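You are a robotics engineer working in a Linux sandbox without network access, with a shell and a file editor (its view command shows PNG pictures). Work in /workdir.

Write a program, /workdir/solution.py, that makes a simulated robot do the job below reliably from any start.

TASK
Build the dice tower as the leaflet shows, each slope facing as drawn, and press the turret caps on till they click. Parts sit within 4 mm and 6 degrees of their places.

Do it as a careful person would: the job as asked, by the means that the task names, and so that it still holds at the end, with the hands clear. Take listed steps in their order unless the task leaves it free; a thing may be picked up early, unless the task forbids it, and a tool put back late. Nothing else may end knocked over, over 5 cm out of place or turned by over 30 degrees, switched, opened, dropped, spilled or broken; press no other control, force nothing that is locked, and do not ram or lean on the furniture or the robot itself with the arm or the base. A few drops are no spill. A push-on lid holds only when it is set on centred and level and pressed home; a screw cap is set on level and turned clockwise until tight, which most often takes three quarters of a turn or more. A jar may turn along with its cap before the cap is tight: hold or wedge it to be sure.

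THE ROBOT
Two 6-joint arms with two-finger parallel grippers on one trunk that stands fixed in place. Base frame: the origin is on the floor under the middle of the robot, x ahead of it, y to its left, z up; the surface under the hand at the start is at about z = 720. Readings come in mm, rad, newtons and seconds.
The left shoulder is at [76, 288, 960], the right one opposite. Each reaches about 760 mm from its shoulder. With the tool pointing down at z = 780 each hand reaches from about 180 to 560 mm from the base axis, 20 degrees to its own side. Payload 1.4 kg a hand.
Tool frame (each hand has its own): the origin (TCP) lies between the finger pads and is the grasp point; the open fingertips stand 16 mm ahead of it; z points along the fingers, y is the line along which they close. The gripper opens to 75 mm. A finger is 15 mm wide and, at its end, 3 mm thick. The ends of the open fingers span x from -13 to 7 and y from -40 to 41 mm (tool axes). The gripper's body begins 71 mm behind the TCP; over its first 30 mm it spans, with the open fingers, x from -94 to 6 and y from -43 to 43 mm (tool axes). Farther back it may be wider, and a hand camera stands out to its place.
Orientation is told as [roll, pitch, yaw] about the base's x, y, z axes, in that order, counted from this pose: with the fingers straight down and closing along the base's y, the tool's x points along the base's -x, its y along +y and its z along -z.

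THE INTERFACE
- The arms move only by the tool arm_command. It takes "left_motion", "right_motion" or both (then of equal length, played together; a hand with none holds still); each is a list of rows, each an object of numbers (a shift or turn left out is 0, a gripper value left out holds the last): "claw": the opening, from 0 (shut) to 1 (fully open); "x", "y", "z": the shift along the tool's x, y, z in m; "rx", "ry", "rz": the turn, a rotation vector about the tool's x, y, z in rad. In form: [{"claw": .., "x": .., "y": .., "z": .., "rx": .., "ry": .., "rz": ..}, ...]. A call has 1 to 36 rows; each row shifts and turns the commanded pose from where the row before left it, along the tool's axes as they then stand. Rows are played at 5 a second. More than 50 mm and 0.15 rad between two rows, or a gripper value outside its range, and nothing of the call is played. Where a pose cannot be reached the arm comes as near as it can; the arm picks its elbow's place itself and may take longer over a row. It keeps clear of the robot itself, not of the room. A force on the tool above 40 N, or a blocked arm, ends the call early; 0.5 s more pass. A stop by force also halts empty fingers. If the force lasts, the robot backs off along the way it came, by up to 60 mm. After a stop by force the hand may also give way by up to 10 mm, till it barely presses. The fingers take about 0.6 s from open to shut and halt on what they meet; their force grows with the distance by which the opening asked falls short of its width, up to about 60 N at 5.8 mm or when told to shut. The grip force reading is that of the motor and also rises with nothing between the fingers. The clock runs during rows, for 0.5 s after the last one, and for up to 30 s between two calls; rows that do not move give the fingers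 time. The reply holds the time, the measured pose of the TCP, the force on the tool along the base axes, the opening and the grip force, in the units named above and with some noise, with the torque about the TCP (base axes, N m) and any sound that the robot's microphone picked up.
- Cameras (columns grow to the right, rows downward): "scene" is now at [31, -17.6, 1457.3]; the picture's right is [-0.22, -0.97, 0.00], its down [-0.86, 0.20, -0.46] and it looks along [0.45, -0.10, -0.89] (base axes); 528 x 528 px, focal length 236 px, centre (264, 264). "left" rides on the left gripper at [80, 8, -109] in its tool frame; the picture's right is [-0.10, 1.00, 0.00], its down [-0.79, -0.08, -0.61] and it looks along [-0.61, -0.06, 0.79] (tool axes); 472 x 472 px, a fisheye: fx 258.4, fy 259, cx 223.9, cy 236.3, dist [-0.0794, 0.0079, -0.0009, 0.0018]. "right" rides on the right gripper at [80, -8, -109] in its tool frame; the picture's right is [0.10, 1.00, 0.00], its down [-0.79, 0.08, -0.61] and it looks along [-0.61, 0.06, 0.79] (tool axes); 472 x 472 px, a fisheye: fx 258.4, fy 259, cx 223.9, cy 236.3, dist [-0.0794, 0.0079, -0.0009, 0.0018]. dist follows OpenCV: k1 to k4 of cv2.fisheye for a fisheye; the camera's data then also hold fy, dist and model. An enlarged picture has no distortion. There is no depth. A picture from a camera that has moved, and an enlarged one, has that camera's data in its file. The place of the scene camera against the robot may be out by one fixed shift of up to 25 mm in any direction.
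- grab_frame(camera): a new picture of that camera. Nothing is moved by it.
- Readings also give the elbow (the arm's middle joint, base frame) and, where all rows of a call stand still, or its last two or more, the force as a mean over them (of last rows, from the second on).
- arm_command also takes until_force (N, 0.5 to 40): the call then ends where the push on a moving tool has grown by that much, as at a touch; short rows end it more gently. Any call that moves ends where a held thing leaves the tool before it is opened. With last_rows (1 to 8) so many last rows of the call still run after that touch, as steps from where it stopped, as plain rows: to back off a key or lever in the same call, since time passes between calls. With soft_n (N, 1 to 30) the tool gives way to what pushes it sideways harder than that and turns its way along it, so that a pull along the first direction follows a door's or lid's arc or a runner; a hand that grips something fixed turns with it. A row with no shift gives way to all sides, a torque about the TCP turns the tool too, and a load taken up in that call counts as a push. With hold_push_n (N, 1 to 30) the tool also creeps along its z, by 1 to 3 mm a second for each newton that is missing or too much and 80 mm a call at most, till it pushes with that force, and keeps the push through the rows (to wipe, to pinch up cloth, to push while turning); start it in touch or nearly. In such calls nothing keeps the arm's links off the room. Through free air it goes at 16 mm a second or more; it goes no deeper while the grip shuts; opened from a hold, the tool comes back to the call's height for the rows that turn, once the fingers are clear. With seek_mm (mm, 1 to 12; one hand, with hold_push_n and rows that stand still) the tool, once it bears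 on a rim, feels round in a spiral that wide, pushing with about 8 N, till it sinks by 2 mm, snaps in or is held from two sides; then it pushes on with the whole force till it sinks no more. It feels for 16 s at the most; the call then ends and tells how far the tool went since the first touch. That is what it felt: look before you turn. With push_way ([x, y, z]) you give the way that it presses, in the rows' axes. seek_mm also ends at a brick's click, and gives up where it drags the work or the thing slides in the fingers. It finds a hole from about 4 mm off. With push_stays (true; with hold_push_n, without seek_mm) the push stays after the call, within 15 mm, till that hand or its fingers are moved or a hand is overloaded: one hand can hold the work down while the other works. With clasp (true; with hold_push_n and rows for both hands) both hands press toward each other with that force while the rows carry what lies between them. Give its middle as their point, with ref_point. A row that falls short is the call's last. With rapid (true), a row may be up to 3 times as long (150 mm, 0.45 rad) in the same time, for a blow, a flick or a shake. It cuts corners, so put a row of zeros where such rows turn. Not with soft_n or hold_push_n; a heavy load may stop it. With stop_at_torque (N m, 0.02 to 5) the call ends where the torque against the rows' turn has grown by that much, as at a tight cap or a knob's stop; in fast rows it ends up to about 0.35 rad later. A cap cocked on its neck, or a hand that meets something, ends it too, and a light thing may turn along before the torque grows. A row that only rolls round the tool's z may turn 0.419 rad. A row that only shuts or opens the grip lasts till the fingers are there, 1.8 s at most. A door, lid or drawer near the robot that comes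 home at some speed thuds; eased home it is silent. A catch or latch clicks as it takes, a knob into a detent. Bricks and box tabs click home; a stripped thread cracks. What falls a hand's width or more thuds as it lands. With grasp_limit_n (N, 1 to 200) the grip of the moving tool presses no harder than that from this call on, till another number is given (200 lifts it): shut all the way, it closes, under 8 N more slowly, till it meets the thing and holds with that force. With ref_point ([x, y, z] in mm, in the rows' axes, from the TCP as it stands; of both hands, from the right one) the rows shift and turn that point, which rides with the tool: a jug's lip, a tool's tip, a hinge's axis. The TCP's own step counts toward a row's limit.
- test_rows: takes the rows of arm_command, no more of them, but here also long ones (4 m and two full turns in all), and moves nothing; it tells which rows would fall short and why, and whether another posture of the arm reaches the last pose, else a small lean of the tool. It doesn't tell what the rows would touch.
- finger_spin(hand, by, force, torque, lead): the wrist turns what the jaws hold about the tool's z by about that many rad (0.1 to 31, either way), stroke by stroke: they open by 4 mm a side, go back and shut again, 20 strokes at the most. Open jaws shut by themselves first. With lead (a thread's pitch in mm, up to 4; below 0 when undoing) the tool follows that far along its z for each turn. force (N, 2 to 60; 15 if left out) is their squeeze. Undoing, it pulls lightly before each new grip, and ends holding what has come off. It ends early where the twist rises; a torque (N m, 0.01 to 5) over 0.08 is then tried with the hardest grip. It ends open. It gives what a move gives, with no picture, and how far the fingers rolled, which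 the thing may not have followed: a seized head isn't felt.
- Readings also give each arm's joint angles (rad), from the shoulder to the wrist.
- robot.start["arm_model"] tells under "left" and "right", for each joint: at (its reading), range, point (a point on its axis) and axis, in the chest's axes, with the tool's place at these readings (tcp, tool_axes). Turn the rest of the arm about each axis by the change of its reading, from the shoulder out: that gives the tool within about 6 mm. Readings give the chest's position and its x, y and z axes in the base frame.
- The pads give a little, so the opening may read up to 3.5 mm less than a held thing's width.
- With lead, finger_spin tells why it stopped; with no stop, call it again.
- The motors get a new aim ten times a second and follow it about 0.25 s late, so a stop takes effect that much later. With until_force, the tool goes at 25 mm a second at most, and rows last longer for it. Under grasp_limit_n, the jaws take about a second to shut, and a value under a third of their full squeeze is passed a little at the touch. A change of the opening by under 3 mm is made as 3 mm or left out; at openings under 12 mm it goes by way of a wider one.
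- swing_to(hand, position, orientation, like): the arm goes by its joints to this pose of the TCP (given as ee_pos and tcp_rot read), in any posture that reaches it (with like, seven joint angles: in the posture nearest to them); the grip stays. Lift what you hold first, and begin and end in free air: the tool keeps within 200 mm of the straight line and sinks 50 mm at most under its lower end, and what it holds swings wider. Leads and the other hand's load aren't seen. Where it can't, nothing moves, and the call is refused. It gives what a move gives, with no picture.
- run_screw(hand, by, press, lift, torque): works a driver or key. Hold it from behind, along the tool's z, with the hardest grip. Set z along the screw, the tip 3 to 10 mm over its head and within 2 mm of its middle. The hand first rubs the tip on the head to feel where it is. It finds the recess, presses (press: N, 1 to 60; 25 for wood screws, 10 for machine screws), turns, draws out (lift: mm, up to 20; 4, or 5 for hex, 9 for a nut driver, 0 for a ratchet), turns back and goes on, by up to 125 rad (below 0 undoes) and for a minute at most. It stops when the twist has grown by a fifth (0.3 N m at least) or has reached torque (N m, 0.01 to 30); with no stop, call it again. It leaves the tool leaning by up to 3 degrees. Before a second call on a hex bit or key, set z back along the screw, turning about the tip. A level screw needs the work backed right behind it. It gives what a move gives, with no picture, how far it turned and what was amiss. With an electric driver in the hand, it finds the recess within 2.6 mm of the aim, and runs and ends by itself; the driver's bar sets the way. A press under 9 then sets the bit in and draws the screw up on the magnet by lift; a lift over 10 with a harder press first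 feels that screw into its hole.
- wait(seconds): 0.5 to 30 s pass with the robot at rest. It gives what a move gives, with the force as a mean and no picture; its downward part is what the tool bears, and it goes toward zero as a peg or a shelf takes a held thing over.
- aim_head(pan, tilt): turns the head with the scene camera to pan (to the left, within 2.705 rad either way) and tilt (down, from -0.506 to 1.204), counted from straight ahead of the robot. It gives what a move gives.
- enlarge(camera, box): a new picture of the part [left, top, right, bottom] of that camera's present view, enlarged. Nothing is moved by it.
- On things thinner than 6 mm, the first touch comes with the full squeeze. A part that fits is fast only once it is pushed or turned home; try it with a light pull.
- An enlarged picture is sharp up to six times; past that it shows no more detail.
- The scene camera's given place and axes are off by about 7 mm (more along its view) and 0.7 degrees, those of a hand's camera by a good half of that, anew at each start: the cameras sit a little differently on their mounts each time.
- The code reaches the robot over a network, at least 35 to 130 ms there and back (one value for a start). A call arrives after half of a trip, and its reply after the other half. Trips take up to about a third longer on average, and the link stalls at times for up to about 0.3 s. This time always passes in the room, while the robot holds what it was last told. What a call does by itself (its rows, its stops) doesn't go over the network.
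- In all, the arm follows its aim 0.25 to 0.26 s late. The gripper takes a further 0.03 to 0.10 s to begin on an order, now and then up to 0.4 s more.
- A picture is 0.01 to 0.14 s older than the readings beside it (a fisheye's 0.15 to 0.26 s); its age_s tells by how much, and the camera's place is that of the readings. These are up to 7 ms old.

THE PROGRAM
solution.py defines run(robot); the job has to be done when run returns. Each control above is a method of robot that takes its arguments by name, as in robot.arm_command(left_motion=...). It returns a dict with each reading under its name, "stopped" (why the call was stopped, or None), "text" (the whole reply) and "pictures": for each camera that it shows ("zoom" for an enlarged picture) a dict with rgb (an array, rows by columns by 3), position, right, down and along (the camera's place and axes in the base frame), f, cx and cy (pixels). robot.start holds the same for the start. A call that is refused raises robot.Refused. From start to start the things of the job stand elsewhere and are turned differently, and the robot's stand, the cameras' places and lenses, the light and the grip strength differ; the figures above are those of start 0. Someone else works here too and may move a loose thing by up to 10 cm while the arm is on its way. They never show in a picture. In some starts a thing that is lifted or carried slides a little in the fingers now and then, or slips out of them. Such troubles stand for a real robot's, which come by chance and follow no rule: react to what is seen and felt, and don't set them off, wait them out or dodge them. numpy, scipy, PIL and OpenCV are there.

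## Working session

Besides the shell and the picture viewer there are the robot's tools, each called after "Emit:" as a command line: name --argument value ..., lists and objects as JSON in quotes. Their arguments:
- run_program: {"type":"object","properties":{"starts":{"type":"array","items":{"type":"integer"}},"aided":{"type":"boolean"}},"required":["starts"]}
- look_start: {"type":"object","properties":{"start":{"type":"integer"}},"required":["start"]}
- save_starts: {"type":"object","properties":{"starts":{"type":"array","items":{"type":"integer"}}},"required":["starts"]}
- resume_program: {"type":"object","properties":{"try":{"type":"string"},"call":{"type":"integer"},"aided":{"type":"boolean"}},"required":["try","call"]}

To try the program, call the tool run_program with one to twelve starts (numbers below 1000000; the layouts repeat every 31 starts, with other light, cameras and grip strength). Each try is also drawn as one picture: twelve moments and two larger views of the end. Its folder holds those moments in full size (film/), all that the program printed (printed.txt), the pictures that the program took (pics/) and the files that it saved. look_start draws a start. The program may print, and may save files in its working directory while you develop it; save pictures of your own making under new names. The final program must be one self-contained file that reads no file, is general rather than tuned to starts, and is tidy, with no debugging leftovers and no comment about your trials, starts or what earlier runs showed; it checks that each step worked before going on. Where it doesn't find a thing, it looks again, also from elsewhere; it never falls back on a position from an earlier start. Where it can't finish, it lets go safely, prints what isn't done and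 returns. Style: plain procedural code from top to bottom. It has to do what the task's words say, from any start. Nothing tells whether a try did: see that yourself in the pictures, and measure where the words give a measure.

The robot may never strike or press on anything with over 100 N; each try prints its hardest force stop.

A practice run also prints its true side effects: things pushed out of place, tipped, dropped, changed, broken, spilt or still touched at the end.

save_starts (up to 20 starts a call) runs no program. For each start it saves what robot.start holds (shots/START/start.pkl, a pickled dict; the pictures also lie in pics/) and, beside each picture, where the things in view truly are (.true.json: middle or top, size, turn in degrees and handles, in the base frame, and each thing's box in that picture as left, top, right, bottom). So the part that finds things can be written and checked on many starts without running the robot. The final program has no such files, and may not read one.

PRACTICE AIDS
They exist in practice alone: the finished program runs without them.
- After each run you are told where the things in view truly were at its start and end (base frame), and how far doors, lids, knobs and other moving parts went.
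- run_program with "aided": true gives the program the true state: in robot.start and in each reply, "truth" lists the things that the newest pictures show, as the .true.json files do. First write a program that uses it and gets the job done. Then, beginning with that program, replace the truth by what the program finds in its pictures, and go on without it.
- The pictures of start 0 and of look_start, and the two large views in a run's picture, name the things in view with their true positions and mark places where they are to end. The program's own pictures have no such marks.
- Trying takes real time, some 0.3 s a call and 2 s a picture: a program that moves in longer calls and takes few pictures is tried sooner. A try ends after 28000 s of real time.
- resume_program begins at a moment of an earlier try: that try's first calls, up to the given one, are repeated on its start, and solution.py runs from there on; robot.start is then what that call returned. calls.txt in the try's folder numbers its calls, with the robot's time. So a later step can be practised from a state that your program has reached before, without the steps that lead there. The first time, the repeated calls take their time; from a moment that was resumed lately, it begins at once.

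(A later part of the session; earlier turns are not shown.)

```bash
cd /workdir && cat src/2_vision.py src/3_find.py
```

```text
# ---------------------------------------------------------------- fitting models to pictures

def link(pose, mm=0.0, degrees=0.0):
    """A pose that a fit may change, with its doubt along and about its own axes."""
    return Record(pose=pose.copy(), doubt=np.r_[np.ones(3) * mm, np.radians(np.ones(3) * degrees)])


def hinge(pose, point, mm, degrees):
    """A chain for a pose that is in doubt about a given point, in the axes that the pose is given in."""
    return [link(shift(*point), mm, degrees), link(shift(*-np.asarray(point)) @ pose)]


def chained(chain):
    T = np.eye(4)
    for part in chain:
        T = T @ part.pose
    return T


def body(shape, chain):
    return Record(model=shape, chain=chain)


def camera_pose(picture):
    u, _, v = np.linalg.svd(np.array([picture["right"], picture["down"], picture["along"]]).T)
    T = shift(*picture["position"])
    T[:3, :3] = u @ v
    return T


def as_view(picture, chain):
    light = cv2.GaussianBlur(picture["rgb"].astype(np.float32) ** 1.5 / 16, (0, 0), 0.7)
    return Record(rgb=picture["rgb"], light=light, chain=chain, far=None, f=picture["f"],
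                  centre=np.array([picture["cx"], picture["cy"]]) - 0.5, size=np.array(light.shape[1::-1]))


def pixels(view, points):
    """Where points, given in the camera's frame, lie in an enlarged picture."""
    return view.centre + view.f * points[..., :2] / np.maximum(points[..., 2:], 1e-3)


def hidden(solids, eyes, points):
    """Which of the points have one of the solids between them and the eye."""
    hit = np.zeros(len(points), bool)
    reach, ray = length(eyes - points), unit(eyes - points)
    for piece in solids:
        middle = piece.points.mean(0)
        radius = length(piece.points - middle).max()
        ahead = ((middle - points) * ray).sum(1)
        i = np.flatnonzero(~hit & (length(middle - points) ** 2 - ahead ** 2 < radius ** 2) & (ahead > -radius))
        if len(i):
            rate = ray[i] @ piece.planes[:, :3].T
            t = -(points[i] @ piece.planes[:, :3].T + piece.planes[:, 3] + 0.15) / np.where(np.abs(rate) < 1e-9, 1e-9, rate)
            enter, leave = np.where(rate <= -1e-9, t, 0).max(1), np.where(rate > -1e-9, t, 1e9).min(1)
            hit[i] = np.maximum(enter, 0) < np.minimum(leave, reach[i])
    return hit


def facing_edges(shape, eyes):
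    ray = unit(eyes[..., None, :] - shape.edges)
    left, right = (ray * shape.left).sum(-1), (ray * shape.right).sum(-1)
    across = np.abs((ray * shape.along).sum(-1)) < 0.985
    return np.where(shape.smooth, left * right < 0, np.maximum(left, right) > 0.02) & across


def in_sight(view, thing, points, i, screens):
    """Those of the thing's points, numbered i, that lie in the picture with nothing in front of them."""
    pose, camera = chained(thing.chain), chained(view.chain)
    u = pixels(view, moved(inverse(camera) @ pose, points[i]))
    i = i[((u > 4) & (u < view.size - 5)).all(1)]
    for screen in screens:
        if len(i):
            into = inverse(chained(screen.chain))
            i = i[~hidden(screen.model.solids, moved(into, camera[:3, 3]), moved(into @ pose, points[i]))]
    return i


def seen_edges(view, thing, screens):
    eye = moved(inverse(chained(thing.chain)), chained(view.chain)[:3, 3])
    return in_sight(view, thing, thing.model.edges, np.flatnonzero(facing_edges(thing.model, eye)), screens)


def trace(view, thing, i):
    """Edge points in the picture: pixels, normals, places before the camera, and pixels along the normal per mm."""
    into = inverse(chained(view.chain)) @ chained(thing.chain)
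    places = moved(into, thing.model.edges[i])
    u = pixels(view, places)
    slope = np.stack([pixels(view, places + 0.01 * axis) - u for axis in np.eye(3)], -1) * 100
    way = unit(np.einsum("nij,nj->ni", slope, thing.model.along[i] @ into[:3, :3].T))
    normal = np.c_[-way[:, 1], way[:, 0]]
    return u, normal, places, np.einsum("nij,ni->nj", slope, normal)


def nearest_edge(view, u, normal, reach):
    """How many pixels along its normal each point is from a step in colour, and how strong that is."""
    offsets = np.arange(-2 * reach - 1, 2 * reach + 2) * 0.5
    strip = 0
    for aside in (-1.5, 0, 1.5):
        p = ((u + aside * normal[:, ::-1] * (1, -1))[:, None] + normal[:, None] * offsets[:, None]).astype(np.float32)
        strip = strip + cv2.remap(view.light, p[..., 0], p[..., 1], cv2.INTER_LINEAR, borderMode=cv2.BORDER_REPLICATE)
    step = length((strip[:, 2:] - strip[:, :-2]) / (strip.mean(1, keepdims=True) + 60))
    peak = (step[:, 1:-1] >= step[:, :-2]) & (step[:, 1:-1] > step[:, 2:])
    k = np.argmax(peak * np.sqrt(np.minimum(step[:, 1:-1], 0.25)) * np.exp(-(offsets[2:-2] / reach) ** 2), axis=1)
    row = np.arange(len(u))
    a, b, c = step[row, k], step[row, k + 1], step[row, k + 2]
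    return offsets[k + 2] + 0.25 * np.clip((a - c) / np.minimum(a - 2 * b + c, -1e-6), -1, 1), b * peak[row, k]


def fit(views, bodies, screens=(), reaches=(6, 4, 3, 3, 2, 2)):
    """Moves all links in doubt till model edges lie on picture edges, and notes on each body how well they do."""
    chains = [item.chain for item in [*views, *bodies]]
    links = list({id(part): part for chain in chains for part in chain if part.doubt.any()}.values())
    column = {id(part): 6 * k for k, part in enumerate(links)}
    first = [inverse(part.pose) for part in links]
    prior = np.concatenate([1 / np.maximum(part.doubt, 1e-5) ** 2 for part in links])
    for thing in bodies:
        thing.agree, thing.count = 0.0, 0
    for number, reach in enumerate(reaches):
        if number in (0, len(reaches) // 2):
            pairs = [(view, k, seen_edges(view, thing, [*bodies, *screens])) for view in views for k, thing in enumerate(bodies)]
        found = []
        for view, k, i in pairs:
            if len(i):
                u, normal, places, gain = trace(view, bodies[k], i)
                camera = chained(view.chain)
                places, gain, rows = moved(camera, places), gain @ camera[:3, :3].T, np.zeros((len(i), len(prior)))
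                for sign, chain in ((1, bodies[k].chain), (-1, view.chain)):
                    for depth, part in enumerate(chain):
                        if id(part) in column:
                            frame = chained(chain[:depth + 1])
                            local, at = gain @ frame[:3, :3], column[id(part)]
                            rows[:, at:at + 6] += sign * np.c_[local, np.cross(moved(inverse(frame), places), local)]
                found.append((rows, *nearest_edge(view, u, normal, reach), np.full(len(i), k)))
        if not found:
            return
        rows, miss, strength, owner = map(np.concatenate, zip(*found))
        used = np.concatenate([to_step(before @ part.pose) for before, part in zip(first, links)])
        change = np.zeros(len(prior))
        for width in (0.6, 0.35, 0.25):
            weight = np.clip((strength - 0.015) / 0.08, 0, 1) / (1 + ((miss - rows @ change) / (width * reach)) ** 2) ** 2
            change = np.linalg.solve(rows.T @ (rows * weight[:, None]) + np.diag(prior), rows.T @ (weight * miss) - prior * used)
        for part in links:
            part.pose = part.pose @ from_step(change[column[id(part)]:][:6])
    good = (np.abs(miss - rows @ change) < 0.9) & (strength > 0.03)
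    for k, thing in enumerate(bodies):
        thing.count = (owner == k).sum()
        thing.agree = good[owner == k].sum() / max(thing.count, 1)


def edge_distances(view):
    """For each of eight directions, how far (in quarter pixels) every pixel is from an edge that runs that way."""
    if view.far is None:
        level = cv2.GaussianBlur(np.log(view.light + 20), (0, 0), 0.7)
        gx, gy = cv2.Sobel(level, cv2.CV_32F, 1, 0), cv2.Sobel(level, cv2.CV_32F, 0, 1)
        xx, xy, yy = (np.einsum("ijk,ijk->ij", a, b) for a, b in ((gx, gx), (gx, gy), (gy, gy)))
        way, size = 0.5 * np.arctan2(2 * xy, xx - yy), 125 * np.sqrt(xx + yy)
        edge = cv2.Canny((size * np.cos(way)).astype(np.int16), (size * np.sin(way)).astype(np.int16), 25, 45, L2gradient=True)
        rows, columns = np.nonzero(edge)
        view.far = np.empty((8, *edge.shape), np.uint8)
        for k in range(8):
            near, free = np.cos(2 * way[rows, columns] - k * np.pi / 4) > 0.8, np.ones_like(edge)
            free[rows[near], columns[near]] = 0
            view.far[k] = np.minimum(cv2.distanceTransform(free, cv2.DIST_L2, 3) * 4, 255)
    return view.far


def direction_number(normal):
    return np.round(np.arctan2(normal[..., 1], normal[..., 0]) * 8 / np.pi).astype(int) % 8


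def edge_worth(width):
    return (1 / (1 + (np.arange(256) / 4 / width) ** 2)).astype(np.float32)


def search(views, bodies, loose, screens=(), count=3000):
    """Moves one link, anywhere within its doubt, to where the most model edges lie near picture edges."""
    dice, found = np.random.default_rng(0), []
    for (number, view), thing in product(enumerate(views), bodies):
        on_body, on_view = ([part is loose for part in item.chain] for item in (thing, view))
        i = seen_edges(view, thing, [*bodies, *screens]) if any(on_body) != any(on_view) else []
        if len(i):
            sign, chain = (1, thing.chain[:on_body.index(True) + 1]) if any(on_body) else (-1, view.chain[:on_view.index(True) + 1])
            u, normal, places, _ = trace(view, thing, i)
            into = inverse(chained(view.chain)) @ chained(chain)
            local = moved(inverse(into), places)
            motions = [*np.eye(3), *(np.cross(axis, local) for axis in np.eye(3))]
            slope = np.stack([pixels(view, moved(into, local + sign * 1e-4 * motion)) - u for motion in motions], -1) * 1e4
            found.append((u, slope * loose.doubt, direction_number(normal), np.full(len(i), number)))
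    if not found:
        return
    u, slope, direction, owner = map(np.concatenate, zip(*found))
    some = dice.permutation(len(u))[:240]
    u, slope, direction, owner = u[some], slope[some], direction[some], owner[some]

    def score(trials, width):
        total = 0
        for number, view in enumerate(views):
            i = owner == number
            p = (slope[i] @ trials.T + u[i, :, None] + 0.5).astype(np.int32).clip(0, view.size[:, None] - 1)
            total = total + edge_worth(width)[edge_distances(view)[direction[i, None], p[:, 1], p[:, 0]]].sum(0)
        return total / len(u) - 0.004 * (trials ** 2).sum(1)

    gain = np.einsum("nij,nik->jk", slope, slope) / len(u)
    trials = np.vstack([np.zeros(6), dice.normal(size=(count, 6))])
    for width in np.geomspace(max(np.sqrt(np.trace(gain)) / 5, 2), 1.2, 6):
        best = trials[np.argsort(-score(trials, width))[:count // 30]]
        jitter = np.linalg.cholesky(np.linalg.inv(gain / (0.6 * width) ** 2 + 6 * np.eye(6)))
        trials = np.vstack([best, np.repeat(best, 14, 0) + dice.normal(size=(14 * len(best), 6)) @ jitter.T])
    loose.pose = loose.pose @ from_step(trials[score(trials, 1.2).argmax()] * loose.doubt)


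# ---------------------------------------------------------------- finding things on the table

# Redness, yellowness and log brightness of each paint, and how far the first two may stray.
PAINTS = dict(brown=(0.15, 0.10, -0.6, 0.05), felt=(-0.17, 0.18, -0.8, 0.05), dowel=(0.05, 0.10, 0.5, 0.04),
              green=(-0.28, 0.29, -0.6, 0.08), pale=(0.02, 0.05, 0.3, 0.045), orange=(0.32, 0.18, -0.2, 0.06),
              wood=(0.22, 0.15, -0.6, 0.07), brick=(0.08, 0.13, 0.25, 0.04), red=(0.45, 0.06, -0.6, 0.07),
              glass=(-0.05, 0.02, 0.05, 0.05), grey=(-0.01, 0.01, -0.15, 0.035), yellow=(0.14, 0.30, -0.2, 0.06),
              blue=(-0.09, -0.24, -0.2, 0.09), table=(-0.01, 0.02, 0.0, 0.03), board=(0.09, 0.13, 0.3, 0.04),
              paper=(0.0, 0.01, 0.7, 0.03))
PAINT_NUMBER = {name: k for k, name in enumerate(PAINTS)}
UNSEEN = ("leaflet", "mast", "clutter")


def paint_likeness():
    """For each paint, how like it every one of 32 x 32 x 32 colours is."""
    r, g, b = (np.indices((32, 32, 32)).reshape(3, -1) * 8 + 9) / 94
    total = r + g + b
    return np.array([np.exp(-0.5 * (((r - g) / total - red) ** 2 + ((g - b) / total - yellow) ** 2) / stray ** 2
                            - 0.5 * ((np.log(total / 3) - bright) / 0.9) ** 2)
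                     for red, yellow, bright, stray in PAINTS.values()], np.float32)


LIKENESS = paint_likeness()


def colour_numbers(rgb):
    levels = rgb.astype(np.uint16) >> 3
    return levels[..., 0] << 10 | levels[..., 1] << 5 | levels[..., 2]


def likeness(view, points, paints):
    """How like the given paints the picture is where it shows these points of the room."""
    u = np.round(pixels(view, moved(inverse(chained(view.chain)), points))).astype(int).clip(0, view.size - 1)
    return LIKENESS[paints, colour_numbers(view.rgb[u[..., 1], u[..., 0]])]


def paint_numbers(names):
    return np.array([PAINT_NUMBER[name] for name in names], int)


def colour_match(views, thing, screens):
    """How well the faces of a fitted body have the colours that they should, from 0 to 1."""
    shape, pose, found = thing.model, chained(thing.chain), []
    for view in views:
        eye = moved(inverse(pose), chained(view.chain)[:3, 3])
        i = np.flatnonzero((unit(eye - shape.spots[:900]) * shape.normals[:900]).sum(1) > 0.15)
        i = in_sight(view, thing, shape.spots, i, [thing, *screens])
        found += list(likeness(view, moved(pose, shape.spots[i]), paint_numbers(shape.paints[i])))
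    return np.mean(np.minimum(np.array(found) * 2, 1)) if found else 0.0


def map_table(view):
    """Notes the outlines of the table and of the boards on it, and where the leaflet stands."""
    grid = np.stack(np.meshgrid(np.arange(170, 900, 4), np.arange(-700, 700, 4), [TABLE + 4], indexing="ij"), -1)[:, :, 0]
    u = np.round(pixels(view, moved(inverse(chained(view.chain)), grid))).astype(int).clip(0, view.size - 1)
    bright = view.rgb[u[..., 1], u[..., 0]].mean(-1)
    grey, wooden = (likeness(view, grid, PAINT_NUMBER[name]) for name in ("table", "board"))
    bright /= np.median(bright[grey > 0.3])

    def patches(mask, least):
        mask = cv2.morphologyEx(mask.astype(np.uint8), cv2.MORPH_OPEN, np.ones((3, 3), np.uint8))
        _, labels, stats, _ = cv2.connectedComponentsWithStats(mask, connectivity=4)
        return [grid[labels == k][:, :2].astype(np.float32) for k in np.flatnonzero(stats[:, 4] > least) if k]

    world.table = cv2.convexHull(np.vstack(patches((grey > 0.1) & (bright > 0.68) & (bright < 1.4), 800)))
    world.boards = [moved(rack.pose, list(product((-40, 240), (-120, 120), [0])))[:, :2] for rack in all_of("rack")]
    if world.boards:
        wooden_top = (wooden > 0.3) & (depth_inside(world.table, grid) > 0) & (depth_inside(world.boards[0], grid) < -90)
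        world.boards += [cv2.boxPoints(cv2.minAreaRect(patch)) for patch in patches(wooden_top, 800)]
    paper = patches((bright > 1.4) & (likeness(view, grid, PAINT_NUMBER["paper"]) > 0.1) & (grid[..., 0] > 600), 300)
    if paper:
        rim = cv2.convexHull(np.vstack(paper))[:, 0]
        sides = np.roll(rim, -1, 0) - rim
        k = sides[:, 1].argmin()
        pose = shift(*rim[k], TABLE) @ turn(Z, np.arctan2(sides[k, 0], -sides[k, 1]))
        local = moved(inverse(pose), np.c_[np.vstack(paper), np.zeros(sum(map(len, paper)))])
        foot = local[local[:, 0] < 30, 1]
        pose = pose @ shift(0, (foot.min() + foot.max()) / 2)
        world.things = [thing for thing in world.things if thing.kind != "leaflet"] + [new_thing("leaflet", pose)]


def new_thing(kind, pose):
    """seat: where a part sits on the base once it is built in; rise: how far it has to be lifted to be free;
    failures: the names of the arms that have had trouble with it."""
    return Record(kind=kind, pose=pose, seat=None, rise=KINDS[kind].rise, failures=[])


def all_of(kind):
    return [thing for thing in world.things if thing.kind == kind]


def depth_inside(polygon, points):
    """How far inside a convex outline the points are; outside it is below zero."""
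    sides = ConvexHull(polygon.reshape(-1, 2)).equations
    return -(points[..., :2] @ sides[:, :2].T + sides[:, 2]).max(-1)


def ground(points):
    on_board = np.zeros(np.shape(points)[:-1], bool)
    for board in world.boards:
        on_board |= depth_inside(board, points) > 0
    return TABLE + BOARD * on_board


def resting(kind, rest):
    """The pose of a part that rests in this way with its middle over the origin."""
    shape = KINDS[kind].model
    x, y, _ = moved(rest, shape.middle)
    return shift(-x, -y, -moved(rest, shape.corners)[:, 2].min()) @ rest


def scan(view, kind, rest, places, step, screens):
    """Tries a resting part at each place with every heading; gives the best score and pose for each place."""
    shape, camera, lying = KINDS[kind].model, chained(view.chain), resting(kind, rest)
    folds = KINDS[kind].folds if abs(rest[2, 2]) > 0.99 else 1
    count = int(np.ceil(6 * length(moved(lying, shape.corners)[:, :2]).max() / step / folds))
    poses = turn(Z, np.arange(count) * 2 * np.pi / folds / count) @ lying
    centre = places.mean(0)
    eyes = moved(inverse(shift(*centre) @ poses), camera[:3, 3])

    def template(points, facing, most):
        order = np.random.default_rng(0).permutation(len(points))
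        i = order[np.argsort(~facing[:, order], axis=1, kind="stable")[:, :most]]
        room = moved(poses, points[i]) + centre
        clear = np.take_along_axis(facing, i, 1).ravel() & ~hidden(shape.solids, eyes.repeat(i.shape[1], 0), points[i].reshape(-1, 3))
        for screen in screens:
            into = inverse(chained(screen.chain))
            clear &= ~hidden(screen.model.solids, moved(into, camera[:3, 3]), moved(into, room.reshape(-1, 3)))
        clear = clear.reshape(i.shape)
        return i, moved(inverse(camera), room).astype(np.float32), (clear / np.maximum(clear.sum(1, keepdims=True), most / 3))

    def lookup(points, offsets):
        p = points[None] + offsets[:, None, None]
        scale = np.float32(view.f) / p[..., 2]
        return [(p[..., k] * scale + np.float32(view.centre[k] + 0.5)).astype(np.int32).clip(0, view.size[k] - 1) for k in (1, 0)]

    i, edges, edge_share = template(shape.edges, facing_edges(shape, eyes), 110)
    way = pixels(view, edges + shape.along[i] @ np.swapaxes(poses[:, :3, :3], 1, 2) @ camera[:3, :3]) - pixels(view, edges)
    direction = direction_number(way[..., ::-1] * (-1, 1))
    facing = (unit(eyes[:, None] - shape.spots[:300]) * shape.normals[:300]).sum(-1) > 0.15
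    j, spots, spot_share = template(shape.spots[:300], facing, 40)
    paints, worth = paint_numbers(shape.paints[:300])[j], edge_worth(0.45 * step * view.f / length(camera[:3, 3] - centre))
    scores = []
    for offsets in np.array_split(((places - centre) @ camera[:3, :3]).astype(np.float32), len(places) * count // 3000 + 1):
        row, column = lookup(edges, offsets)
        lines = (worth[edge_distances(view)[direction, row, column]] * edge_share).sum(-1)
        row, column = lookup(spots, offsets)
        colours = (np.minimum(2 * LIKENESS[paints, colour_numbers(view.rgb[row, column])], 1) * spot_share).sum(-1)
        scores.append(lines * (0.15 + colours))
    scores = np.vstack(scores)
    return scores.max(1), poses[scores.argmax(1)]


def candidates(view, kind, rest, places, step, screens, most):
    """The best separate poses for a resting part among those places that show its paint nearby."""
    shape, lying = KINDS[kind].model, resting(kind, rest)
    spots = moved(spins(4) @ lying, shape.spots[shape.paints == KINDS[kind].paint][:10]).reshape(-1, 3)
    places = places[(likeness(view, places[:, None] + spots, PAINT_NUMBER[KINDS[kind].paint]) > 0.3).mean(1) > 0.2]
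    cells, found = np.floor(places[:, :2] / 130), []
    for cell in np.unique(cells, axis=0):
        some = places[(cells == cell).all(1)]
        scores, poses = scan(view, kind, rest, some, step, screens)
        found += [(scores[k], shift(*some[k]) @ poses[k], some[k]) for k in np.argsort(-scores)[:60]]
    best = []
    for score, pose, place in sorted(found, key=lambda item: -item[0]):
        if len(best) < most and all(length(place - other) > 2.2 * step for _, _, other in best):
            best.append((score, pose, place))
    return [(score, pose) for score, pose, _ in best]


def untwisted(kind, pose, before):
    """The turn of a round part about its own axis cannot be seen, so it is left as it was before."""
    return pose @ turn(Z, -to_step(inverse(before) @ pose)[5]) if KINDS[kind].folds > 4 else pose


def refine(views, kind, pose, mm, degrees, screens=()):
    """Fits one part near a pose; gives the fitted pose and its quality from 0 to 1."""
    shape = KINDS[kind].model
    part = body(shape, hinge(pose, moved(pose, shape.middle), mm, degrees))
    search(views, [part], part.chain[0], screens)
    fit(views, [part], screens, (4, 3, 2, 2))
    quality = part.agree * min(part.count / 25, 1) * (0.4 + 0.6 * colour_match(views, part, screens))
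    return untwisted(kind, chained(part.chain), pose), quality


def overlap(kind, pose, things):
    """The share of a part that would lie within one of the things."""
    spots = moved(pose, KINDS[kind].model.spots[:150])
    return max([np.mean(box_distances(spots, thing.pose, KINDS[thing.kind].model.boxes) < 1.5) for thing in things], default=0)


def box_distances(points, pose, boxes):
    local = moved(inverse(pose), points)[..., None, :]
    beyond = np.maximum(boxes[:, 0] - local, local - boxes[:, 1])
    return (length(np.maximum(beyond, 0)) + np.minimum(beyond.max(-1), 0)).min(-1)


def as_screens(things):
    return [body(KINDS[thing.kind].model, [link(thing.pose)]) for thing in things if thing.kind not in UNSEEN]


def identify(views, kind, pose, mm, degrees, screens=()):
    """Like refine, but also tries the part turned in the ways that look much the same."""
    pose, quality = refine(views, kind, pose, mm, degrees, screens)
    fits = [(pose, quality)] + [refine(views, kind, pose @ flip, 1.5, 1.5, screens) for flip in KINDS[kind].lookalikes]
    return max(fits, key=lambda item: item[1] + 0.06 * (item[0][2, 2] > 0.9))


def find_parts(view, kind, wanted, rests, unsure=2.0):
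    """Looks over the whole table for so many parts of a kind, besides the things that are known."""
    step = np.clip(KINDS[kind].model.radius / 14, 4, 9)
    places = np.stack(np.meshgrid(np.arange(180, 810, step), np.arange(-680, 680, step), [0.0]), -1).reshape(-1, 3)
    places[:, 2] = ground(places)
    places = places[depth_inside(world.table, places) > -15]
    for leaflet in all_of("leaflet"):
        places = places[box_distances(places + UP, leaflet.pose, KINDS["leaflet"].model.boxes) > 0]
    screens, found = as_screens(world.things), []
    tried = [item for rest in rests for item in candidates(view, kind, rest, places, step, screens, 3 * wanted + 2)]
    tried.sort(key=lambda item: -item[0])
    fitted = [identify([view], kind, pose, (0.55 * step, 0.55 * step, unsure), 3, screens)
              for score, pose in tried[:4 * wanted + 2 * len(rests)] if score > 0.5 * tried[0][0]]
    for pose, quality in sorted(fitted, key=lambda item: -item[1]):
        if len(found) < wanted and quality > 0.55 and overlap(kind, pose, world.things + found) < 0.25:
            found.append(new_thing(kind, pose))
    return found


def take_stock(view, rack):
    """Notes the parts that stand in the rack, and tells the panels apart by their colours."""
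    for kind, place in STOCK:
        part, others = new_thing(kind, rack.pose @ place), [new_thing(k, rack.pose @ p) for k, p in STOCK if p is not place]
        if kind in PANELS:
            part.kind = max(PANELS, key=lambda panel: colour_match(
                [view], body(KINDS[panel].model, [link(part.pose)]), as_screens(others)))
        world.things.append(part)
```

```bash
cd /workdir && cat src/4_arm.py src/5_room.py src/6_look.py
```

```text
# ---------------------------------------------------------------- the arms

AXES = (Z, Y, Y, Y, X, Z)
LINKS = (shift(20), shift(0, 0, 264), shift(-60, 0, 245), shift(0, 0, 74), shift(), shift(44, 0, 166.3))
LOWEST = np.array([-1.7, -0.9, 0.42, -1.5, -1.5, -2.02])
HIGHEST = np.array([1.7, 2.0, 2.7, 1.5, 1.5, 2.02])
STIFFNESS = np.array([80e3, 80e3, 80e3, 11e3, 11e3, 11e3])
# How far a joint trails its aim when it turns back and when it turns on, and how widely it lands.
TRAIL = np.array([(-5.5, -22, -21, -16, -13, -10), (5.5, 21, 15, 13.5, 13, 10)]) / 1000
SCATTER = np.array([1.7, 3.3, 4.5, 3.7, 2.0, 2.3]) / 1000
DOWN = np.diag([-1.0, 1.0, -1.0, 1.0])
OPEN = 75.0
NEWTONS_PER_MM3 = 1.1e-5


def new_arm(name, side):
    """offsets: true joint angles less those read; mount: the camera in the tool's frame; grip: the held part in it."""
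    return Record(name=name, side=side, root=shift(60, 300 * side, 960), offsets=np.zeros(6), trail=TRAIL.copy(),
                  mount=None, reading=None, aim=None, gap=OPEN, held=None, grip=None)


def other(arm):
    return next(item for item in world.arms if item is not arm)


def arm_frames(arm, joints):
    """The frame at each joint and, last, that of the tool."""
    frames = [np.broadcast_to(arm.root, joints.shape[:-1] + (4, 4))]
    for k, (axis, onward) in enumerate(zip(AXES, LINKS)):
        frames.append(frames[-1] @ turn(axis, joints[..., k]) @ onward)
    return frames


def tool_pose(arm, joints):
    return arm_frames(arm, joints)[-1]


def joints_now(arm):
    return arm.reading + arm.offsets


def hand_pose(arm):
    return tool_pose(arm, joints_now(arm))


def joints_for(arm, pose):
    """The joint angles for poses of the tool; nan where a pose is too far away."""
    wrist = moved(pose, -LINKS[5][:3, 3]) - arm.root[:3, 3]
    bearing = np.arctan2(wrist[..., 1], wrist[..., 0])
    local = turn(Z, -bearing) @ pose
    lean, pitch = -np.arcsin(local[..., 1, 2].clip(-1, 1)), np.arctan2(local[..., 0, 2], local[..., 2, 2]) % (2 * np.pi)
    rest = turn(X, -lean) @ turn(Y, -pitch) @ local
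    x = np.hypot(wrist[..., 0], wrist[..., 1]) - LINKS[0][0, 3] - LINKS[3][2, 3] * np.sin(pitch)
    z = wrist[..., 2] - LINKS[3][2, 3] * np.cos(pitch)
    upper, fore = LINKS[1][2, 3], length(LINKS[2][:3, 3])
    cosine = (x ** 2 + z ** 2 - upper ** 2 - fore ** 2) / (2 * upper * fore)
    bend = np.arccos(np.where(np.abs(cosine) <= 1, cosine, np.nan))
    shoulder = np.arctan2(x, z) - np.arctan2(fore * np.sin(bend), upper + fore * np.cos(bend))
    elbow = bend - np.arctan2(LINKS[2][0, 3], LINKS[2][2, 3])
    return np.stack([bearing, shoulder, elbow, pitch - shoulder - elbow, lean, np.arctan2(rest[..., 1, 0], rest[..., 0, 0])], -1)


def leeway(arm, joints):
    """How far the joints are from the nearest end of their ranges; below zero where they are out of range."""
    reading = joints - arm.offsets
    return np.nan_to_num(np.minimum(reading - LOWEST, HIGHEST - reading).min(-1), nan=-1.0)


def jacobian(arm, joints, point):
    """How a point that rides with the tool, given in the tool's frame, shifts and turns with each joint."""
    *frames, tool = arm_frames(arm, joints)
    axes = np.stack([frame[..., :3, axis] for frame, axis in zip(frames, AXES)], -2)
    levers = moved(tool, point)[..., None, :] - np.stack([frame[..., :3, 3] for frame in frames], -2)
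    return np.swapaxes(np.concatenate([np.cross(axes, levers), axes], -1), -1, -2)


def strain(arm, joints, force, point):
    """How far the joints have to be aimed beyond where they are, to push with a force at a point of the tool."""
    return force @ jacobian(arm, joints, point)[..., :3, :] / STIFFNESS


def load_strain(arm, joints):
    if arm.held is None:
        return np.zeros_like(joints)
    shape = KINDS[arm.held.kind].model
    return strain(arm, joints, NEWTONS_PER_MM3 * shape.volume * UP, moved(arm.grip, shape.balance))


def read_pose(reply, arm):
    roll, pitch, yaw = reply[arm.name + "_tcp_rot"]
    return shift(*reply[arm.name + "_ee_pos"]) @ turn(Z, yaw) @ turn(Y, pitch) @ turn(X, roll) @ DOWN


def note(reply):
    """Takes over the readings of a reply."""
    for arm in world.arms:
        arm.reading, arm.gap = joints_for(arm, read_pose(reply, arm)), reply[arm.name + "_finger_gap"]
        if arm.held is not None:
            arm.held.pose = hand_pose(arm) @ arm.grip
    return reply


def aim_afresh(arm):
    """Aims the arm at where it is, so that its aim is known."""
    aim = arm.reading + arm.trail.mean(0) + load_strain(arm, joints_now(arm))
    pose = tool_pose(arm, aim)
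    angles = Rotation.from_matrix((pose @ DOWN)[:3, :3]).as_euler("xyz")
    note(world.robot.swing_to(hand=arm.name, position=pose[:3, 3].tolist(), orientation=angles.tolist()))
    arm.aim = aim


def send(arm, aims, gap=None):
    """Plays joint aims as rows. Raises Trouble if the robot stops on the way."""
    rows, pose = [], tool_pose(arm, arm.aim)
    for aim in aims:
        step = to_step(inverse(pose) @ tool_pose(arm, aim))
        count = int(max(length(step[:3]) / 45, length(step[3:]) / 0.135)) + 1
        for after in tool_pose(arm, np.linspace(arm.aim, aim, count + 1)[1:]):
            step = to_step(inverse(pose) @ after) / (1000, 1000, 1000, 1, 1, 1)
            rows.append(dict(zip(("x", "y", "z", "rx", "ry", "rz"), step.tolist())))
            pose = after
        arm.aim = aim
    if gap is not None:
        rows[0]["claw"] = float(np.clip(gap / OPEN, 0, 1))
    for first in range(0, len(rows), 36):
        reply = note(world.robot.arm_command(**{arm.name + "_motion": rows[first:first + 36]}))
        if reply["stopped"]:
            aim_afresh(arm)
            raise Trouble(f"the {arm.name} arm was stopped: {reply['stopped']}")
    return reply


def follow(arm, path, gap=None, beyond=0.0, free=True):
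    """Goes through joint angles, one a row. Each joint is aimed ahead by what it trails, and slackened at the end.

    beyond is a further strain, for pushing. A move through free air also teaches how far the joints trail.
    """
    points = np.vstack([joints_now(arm), path])
    if leeway(arm, points[1:]).min() < min(leeway(arm, points[0]), 0) - 0.015:
        raise Trouble(f"the {arm.name} arm cannot reach so far")
    ways = np.sign(np.diff(points, axis=0)) * (np.ptp(points, axis=0) > 0.001)
    aims = points[1:] - arm.offsets + load_strain(arm, points[1:]) + arm.trail.mean(0) + beyond
    ahead = aims + ways * (arm.trail[1] - arm.trail[0]) / 2
    reply = send(arm, [*ahead, *[ahead[-1]] * 3, aims[-1]], gap)
    if free:
        miss = np.clip(points[-1] - joints_now(arm), -0.012, 0.012)
        arm.trail += 0.35 * miss * (ways[-1] == np.array([[-1], [1]]))
    return reply


def eased(count):
    """Shares of a way, in so many rows, that start and end slowly."""
    return (1 - np.cos(np.pi * np.arange(1, count + 1) / count)) / 2


def swing(arm, start, goal):
    """The rows of a straight way in the joints."""
    poses = tool_pose(arm, np.linspace(start, goal, 9))
    steps = np.array([to_step(step) for step in inverse(poses[:-1]) @ poses[1:]])
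    count = int(max(length(steps[:, :3]).sum() / 28, length(steps[:, 3:]).sum() / 0.09)) + 2
    return start + eased(count)[:, None] * (goal - start)


def line(arm, goal, pace):
    """The rows of a straight way of the tool to a pose, with about so many mm in each."""
    start = hand_pose(arm)
    step = to_step(inverse(start) @ goal)
    count = int(max(length(step[:3]) / pace, length(step[3:]) / 0.08)) + 1
    return joints_for(arm, np.array([start @ from_step(step * share) for share in eased(count)]))


def glide(arm, goal, pace=14.0, **options):
    return follow(arm, line(arm, goal, pace), **options)


def set_fingers(arm, gap):
    send(arm, [arm.aim] * 4, gap)


JOINT_SETS = [np.flatnonzero(used) for used in product((0, 1), repeat=6)][1:]


def line_up(arm, goal, point, weights, within):
    """Nudges the tool to a pose till the weighted error of a point of it is within bounds; tells that error.

    A joint that is moved lands a little off and the others stay put, so each nudge moves as few as will do.
    """
    for attempt in range(12):
        pose, joints = hand_pose(arm), joints_now(arm)
        error = weights @ np.r_[moved(goal, point) - moved(pose, point), to_step(goal @ inverse(pose))[3:]]
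        if length(error) < within * (1 + attempt / 12):
            break
        effect, options = weights @ jacobian(arm, joints, point), []
        for used in JOINT_SETS:
            change = np.zeros(6)
            change[used] = np.linalg.lstsq(effect[:, used], error, rcond=None)[0]
            spread = effect[:, used] * (SCATTER[used] + 0.03 * np.abs(change[used]))
            if leeway(arm, joints + change) > min(leeway(arm, joints), 0) - 0.01:
                options.append((length(error - effect @ change) ** 2 + 0.6 * (spread ** 2).sum(), joints + change))
        if not options:
            break
        follow(arm, [min(options, key=lambda item: item[0])[1]])
    return length(error)


# ---------------------------------------------------------------- keeping clear

MARGIN = 28.0
LEVERS = np.array([500, 500, 420, 300, 240, 140])
FINGER = KINDS["finger_b"].model
FINGER_POINTS = np.vstack([FINGER.edges[::2], FINGER.spots[:90], FINGER.corners])
HAND_BALLS = np.array([(x, y, -86, 17) for x in np.linspace(-83, -7, 6) for y in np.linspace(-33, 33, 5)]
                      + [(-44, 0, z, 37) for z in range(-125, -200, -24)]
                      + [(x, 0, -137, 17) for x in (0, 22, 44, 66)] + [(94, 0, -126, 26)], float)


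def finger_things(pose, gap):
    return [new_thing(kind, pose @ shift(0, side * gap / 2)) for kind, side in (("finger_a", -1), ("finger_b", 1))]


def arm_things(arm, joints=None):
    frames = arm_frames(arm, joints_now(arm) if joints is None else joints)
    return finger_things(frames[6], arm.gap) + [new_thing("hand", frames[6])] + [
        new_thing("limb", frames[k] @ shift(0, 0, -250)) for k in (2, 3)]


def obstacles(arm):
    return [thing for thing in world.things if thing is not arm.held] + arm_things(other(arm))


def hand_balls(gap):
    """Balls that stand for the hand, as rows of place and radius in the tool's frame."""
    finger = np.c_[FINGER_POINTS + (0, gap / 2, 0), np.zeros(len(FINGER_POINTS))]
    return np.vstack([finger, finger * (1, -1, 1, 1), HAND_BALLS])


def distances(points, things, limit):
    """How far the points are from the nearest of the things, up to a limit."""
    least = np.full(points.shape[:-1], float(limit))
    for thing in things:
        shape = KINDS[thing.kind].model
        middle = moved(thing.pose, shape.middle)
        near = np.einsum("...i,...i->...", points - middle, points - middle) < (shape.radius + limit) ** 2
        if near.any():
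            least[near] = np.minimum(least[near], box_distances(points[near], thing.pose, shape.boxes))
    return least


def clearance(arm, joints, gap, things, carried=None):
    """For each row of joint angles, how far the arm and what it carries stay from the things and the table."""
    frames, balls = arm_frames(arm, joints), hand_balls(gap)
    if carried is not None:
        shape = KINDS[carried.kind].model
        outside = moved(arm.grip, np.vstack([shape.spots[:120], shape.edges[::len(shape.edges) // 100 + 1]]))
        balls = np.vstack([balls, np.c_[outside, np.zeros(len(outside))]])
    forearm = np.array([(0, 0, z, 48.0) for z in range(-250, 51, 50)])
    points = np.concatenate([moved(frames[6], balls[:, :3]), moved(frames[3], forearm[:, :3])], -2)
    radii = np.r_[balls[:, 3], forearm[:, 3]]
    room = points[..., 2] - ground(points)
    for some, limit in ((radii == 0, MARGIN + 5), (radii > 0, 110)):
        room[:, some] = np.minimum(room[:, some], distances(points[:, some], things, limit))
    return (room - radii).min(-1)


def span(a, b):
    return length((a - b) * LEVERS)


def route(arm, goal):
    """Joint angles to go through, so that the arm comes to the goal with room to spare."""
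    start, things = joints_now(arm), obstacles(arm)
    at_ends = clearance(arm, np.array([start, goal]), arm.gap, things, arm.held) - 2

    def free(a, b):
        steps = np.linspace(a, b, int(span(a, b) / 18) + 2)
        wanted = np.minimum(np.minimum(at_ends[0] + 0.1 * span(steps, start), at_ends[1] + 0.1 * span(steps, goal)), MARGIN)
        return all((clearance(arm, steps[k::4], arm.gap, things, arm.held) >= wanted[k::4]).all()
                   for k in (2, 0, 1, 3) if k < len(steps))

    if free(start, goal):
        return [goal]
    trees = [[(0.0, [start])], [(0.0, [goal])]]
    for attempt in range(400):
        share = np.clip(world.dice.uniform(-0.3, 1.3), 0, 1)
        via = start + share * (goal - start) + (world.dice.normal(size=6) * 30 - (0, 45, 20, 0, 0, 0)) * (1.5 + attempt / 40) / LEVERS
        via = np.clip(via, LOWEST + arm.offsets + 0.03, HIGHEST + arm.offsets - 0.03)
        if clearance(arm, via[None], arm.gap, things, arm.held)[0] < min(MARGIN, at_ends.min() + 5):
            continue
        reached = []
        for tree in trees:
            ranked = sorted(tree, key=lambda node: 0.6 * node[0] + span(node[1][-1], via))[:3]
            for cost, path in ranked:
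                if free(path[-1], via):
                    tree.append((cost + span(path[-1], via) + 60, path + [via]))
                    reached.append(path)
                    break
        if len(reached) == 2:
            return reached[0][1:] + [via] + reached[1][::-1]
    raise Trouble(f"no free way for the {arm.name} arm")


def travel(arm, goal, gap=None):
    if leeway(arm, goal) < -0.015:
        raise Trouble(f"the {arm.name} arm cannot reach so far")
    stops = [joints_now(arm), *route(arm, goal)]
    follow(arm, np.vstack([swing(arm, a, b) for a, b in zip(stops, stops[1:])]))
    if gap is not None:
        set_fingers(arm, gap)


def park(arm):
    """Takes the arm out to its own side, where it hides nothing from the head."""
    rest = np.array([0.9 * arm.side, 0.3, 1.4, 1.3, 0, 0])
    if span(joints_now(arm), rest) > 60:
        travel(arm, rest)


def viewpoints(arm, point, near, far, things, room):
    """Joint angles that bring the point before the hand's camera with room around the arm, and the camera's places."""
    count, dice = 1200, world.dice
    toward = np.arctan2(*(point - arm.root[:3, 3])[1::-1])
    sight = turn(Z, toward + dice.uniform(-1.3, 1.3, count)) @ turn(Y, dice.uniform(-1.35, -0.1, count)) @ DOWN
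    eyes = point - dice.uniform(near, far, (count, 1)) * sight[:, :3, 2]
    poses = sight @ turn(Z, dice.uniform(-0.8, 0.8, count)) @ turn(Y, 0.25)
    poses[:, :3, 3] = eyes - poses[:, :3, :3] @ arm.mount[:3, 3]
    joints = joints_for(arm, poses)
    i = np.flatnonzero(leeway(arm, joints) > 0.12)[:220]
    i = i[clearance(arm, joints[i], arm.gap, things) > min(room, MARGIN)]
    i = i[(distances(moved(poses[i], HAND_BALLS[:, :3]), things, room + 40) - HAND_BALLS[:, 3]).min(-1) > room]
    return joints[i], eyes[i]


def share_in_sight(eyes, points, things):
    """For each eye, the share of the points that none of the things hide."""
    pairs = np.repeat(eyes, len(points), 0), np.tile(points, (len(eyes), 1))
    clear = np.ones(len(pairs[0]), bool)
    for thing in things:
        clear[clear] = ~hidden(KINDS[thing.kind].model.solids, *(moved(inverse(thing.pose), ends[clear]) for ends in pairs))
    return clear.reshape(len(eyes), len(points)).mean(1)


# ---------------------------------------------------------------- taking pictures

def enlarged(camera, pose, point, radius):
    """An enlarged picture of what lies within a radius of a point, from a camera at this pose."""
    lens, local = world.lenses[camera], moved(inverse(pose), point)
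    angle = np.arctan2(length(local[:2]), local[2])
    spread = angle * np.polyval([*lens["dist"][::-1], 1], angle ** 2) if "dist" in lens else np.tan(angle)
    size = len(lens["rgb"])
    half = int(np.clip(lens["f"] * radius / length(local), size / 12, size / 3))
    left, top = np.clip((lens["cx"], lens["cy"]) + lens["f"] * spread * unit(local[:2]), half, size - half).astype(int) - half
    box = [int(left), int(top), int(left) + 2 * half, int(top) + 2 * half]
    return world.robot.enlarge(camera=camera, box=box)["pictures"]["zoom"]


def hand_view(arm, point, radius, mm=0.0, degrees=0.0):
    pose = hand_pose(arm) @ arm.mount
    return as_view(enlarged(arm.name, pose, point, radius), hinge(pose, point, mm, degrees))


def head_view(point, radius, mm=0.0, degrees=0.0):
    return as_view(enlarged("scene", world.head, point, radius), hinge(world.head, point, mm, degrees))


def overview():
    """The whole table in one picture, put together from six enlarged ones."""
    places = [np.array([x, y, TABLE + 20]) for x in (330, 640) for y in (400, 0, -400)]
    tiles = [enlarged("scene", world.head, place, 0.31 * length(place - world.head[:3, 3])) for place in places]
    corners = np.array([(-tile["cx"], -tile["cy"]) for tile in tiles])
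    first = corners.min(0)
    width, height = (corners.max(0) - first + len(tiles[0]["rgb"])).astype(int)
    rgb = np.zeros((height, width, 3), np.uint8)
    for tile, corner in zip(tiles, corners):
        scale = tiles[0]["f"] / tile["f"]
        place = np.c_[np.eye(2) * scale, (corner + 0.5) * scale - 0.5 - first]
        cv2.warpAffine(tile["rgb"], place, (int(width), int(height)), rgb, cv2.INTER_CUBIC, cv2.BORDER_TRANSPARENT)
    return as_view(dict(rgb=rgb, f=tiles[0]["f"], cx=-first[0], cy=-first[1]), [link(world.head)])


# ---------------------------------------------------------------- calibration

def find_mount(arm):
    """Finds where the camera sits on the hand, from its picture of the open fingers."""
    pose = hand_pose(arm)
    picture = enlarged(arm.name, pose @ arm.mount, moved(pose, (0, 0, -15)), 75)
    view = as_view(picture, [link(arm.mount, (3, 3, 7), 0.3)])
    fingers = as_screens(finger_things(np.eye(4), arm.gap))
    search([view], fingers, view.chain[0], count=6000)
    fit([view], fingers, reaches=(3, 3, 2, 2))
    arm.mount = chained(view.chain)


def sight_base(arm, base, doubt):
    """The joint readings and the base's pose before the hand's camera, or None if it doesn't show well."""
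    middle = moved(base.pose, (50, 0, 30))
    view = hand_view(arm, middle, 170)
    screens = as_screens([thing for thing in world.things if thing is not base] + finger_things(hand_pose(arm), arm.gap))
    part = body(KINDS["base"].model, hinge(base.pose, middle, 5 * doubt, doubt))
    search([view], [part], part.chain[0], screens, 9000)
    fit([view], [part], screens, (5, 4, 3, 3, 2, 2))
    return (arm, arm.reading, inverse(chained(view.chain)) @ chained(part.chain)) if part.agree > 0.55 else None


def calibrate(sightings, base, mounts):
    """Finds the joint offsets, camera mounts and place of the base that explain the sightings best."""
    first, about = base.pose, shift(50, 0, 30)
    doubts = np.r_[np.tile([*[0.025] * 6, 0.7, 0.7, 1.2, 0.007, 0.007, 0.007], 2), 25, 25, 0.03]

    def misfit(scaled):
        values = scaled * doubts
        for arm, mount, own in zip(world.arms, mounts, values[:24].reshape(2, 12)):
            arm.offsets, arm.mount = own[:6], mount @ from_step(own[6:])
        base.pose = shift(*first[:2, 3] + values[24:26], TABLE) @ turn(Z, heading(first) + values[26])
        errors = [to_step(inverse(base.pose @ about) @ tool_pose(arm, reading + arm.offsets) @ arm.mount @ seen @ about)
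                  for arm, reading, seen in sightings]
        return np.r_[(np.array(errors) / (0.7, 0.7, 0.7, 0.003, 0.003, 0.003)).ravel(), scaled]

    return misfit(least_squares(misfit, np.zeros(len(doubts)), loss="soft_l1", f_scale=2.0).x)


def calibrate_arms(base):
    """Looks at the base from several postures of each arm, and learns from that where the hands truly are."""
    for arm in world.arms:
        find_mount(arm)
    mounts, sightings = [arm.mount for arm in world.arms], []
    for arm in world.arms:
        postures, _ = viewpoints(arm, moved(base.pose, (50, 0, 30)), 280, 420, obstacles(arm), 45)
        apart, seen = span(postures, joints_now(arm)).max() - span(postures, joints_now(arm)), 0
        for _ in range(10):
            posture = postures[apart.argmax()]
            apart = span(postures, posture) if not seen else np.minimum(apart, span(postures, posture))
            travel(arm, posture)
            sighting = sight_base(arm, base, 3 if not seen else 1.5)
            if sighting:
                sightings.append(sighting)
                calibrate(sightings, base, mounts)
                seen += 1
            if seen == 6:
                break
        park(arm)
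        if seen < 3:
            raise Trouble(f"the {arm.name} hand's camera does not find the base")


def calibrate_head(view, base, rack, base_as_seen):
    """Shifts the head's camera so that it sees the base where the hands have found it."""
    correction = shift(*base.pose[:2, 3], 0) @ turn(Z, heading(base.pose) - heading(base_as_seen)) @ shift(
        *-base_as_seen[:2, 3], TABLE - base_as_seen[2, 3])
    view.chain, rough = hinge(correction @ world.head, base.pose[:3, 3], 5, 0.8), correction @ rack.pose
    bodies = [body(KINDS["base"].model, [link(base.pose)]),
              body(KINDS["full_rack"].model, [link(shift(*rough[:2, 3], TABLE) @ turn(Z, heading(rough)), (8, 8, 0), (0, 0, 1.5))])]
    search([view], bodies[:1], view.chain[0])
    search([view], bodies[1:], bodies[1].chain[0])
    fit([view], bodies)
    world.head, rack.pose = chained(view.chain), chained(bodies[1].chain)
    view.chain = [link(world.head)]
```

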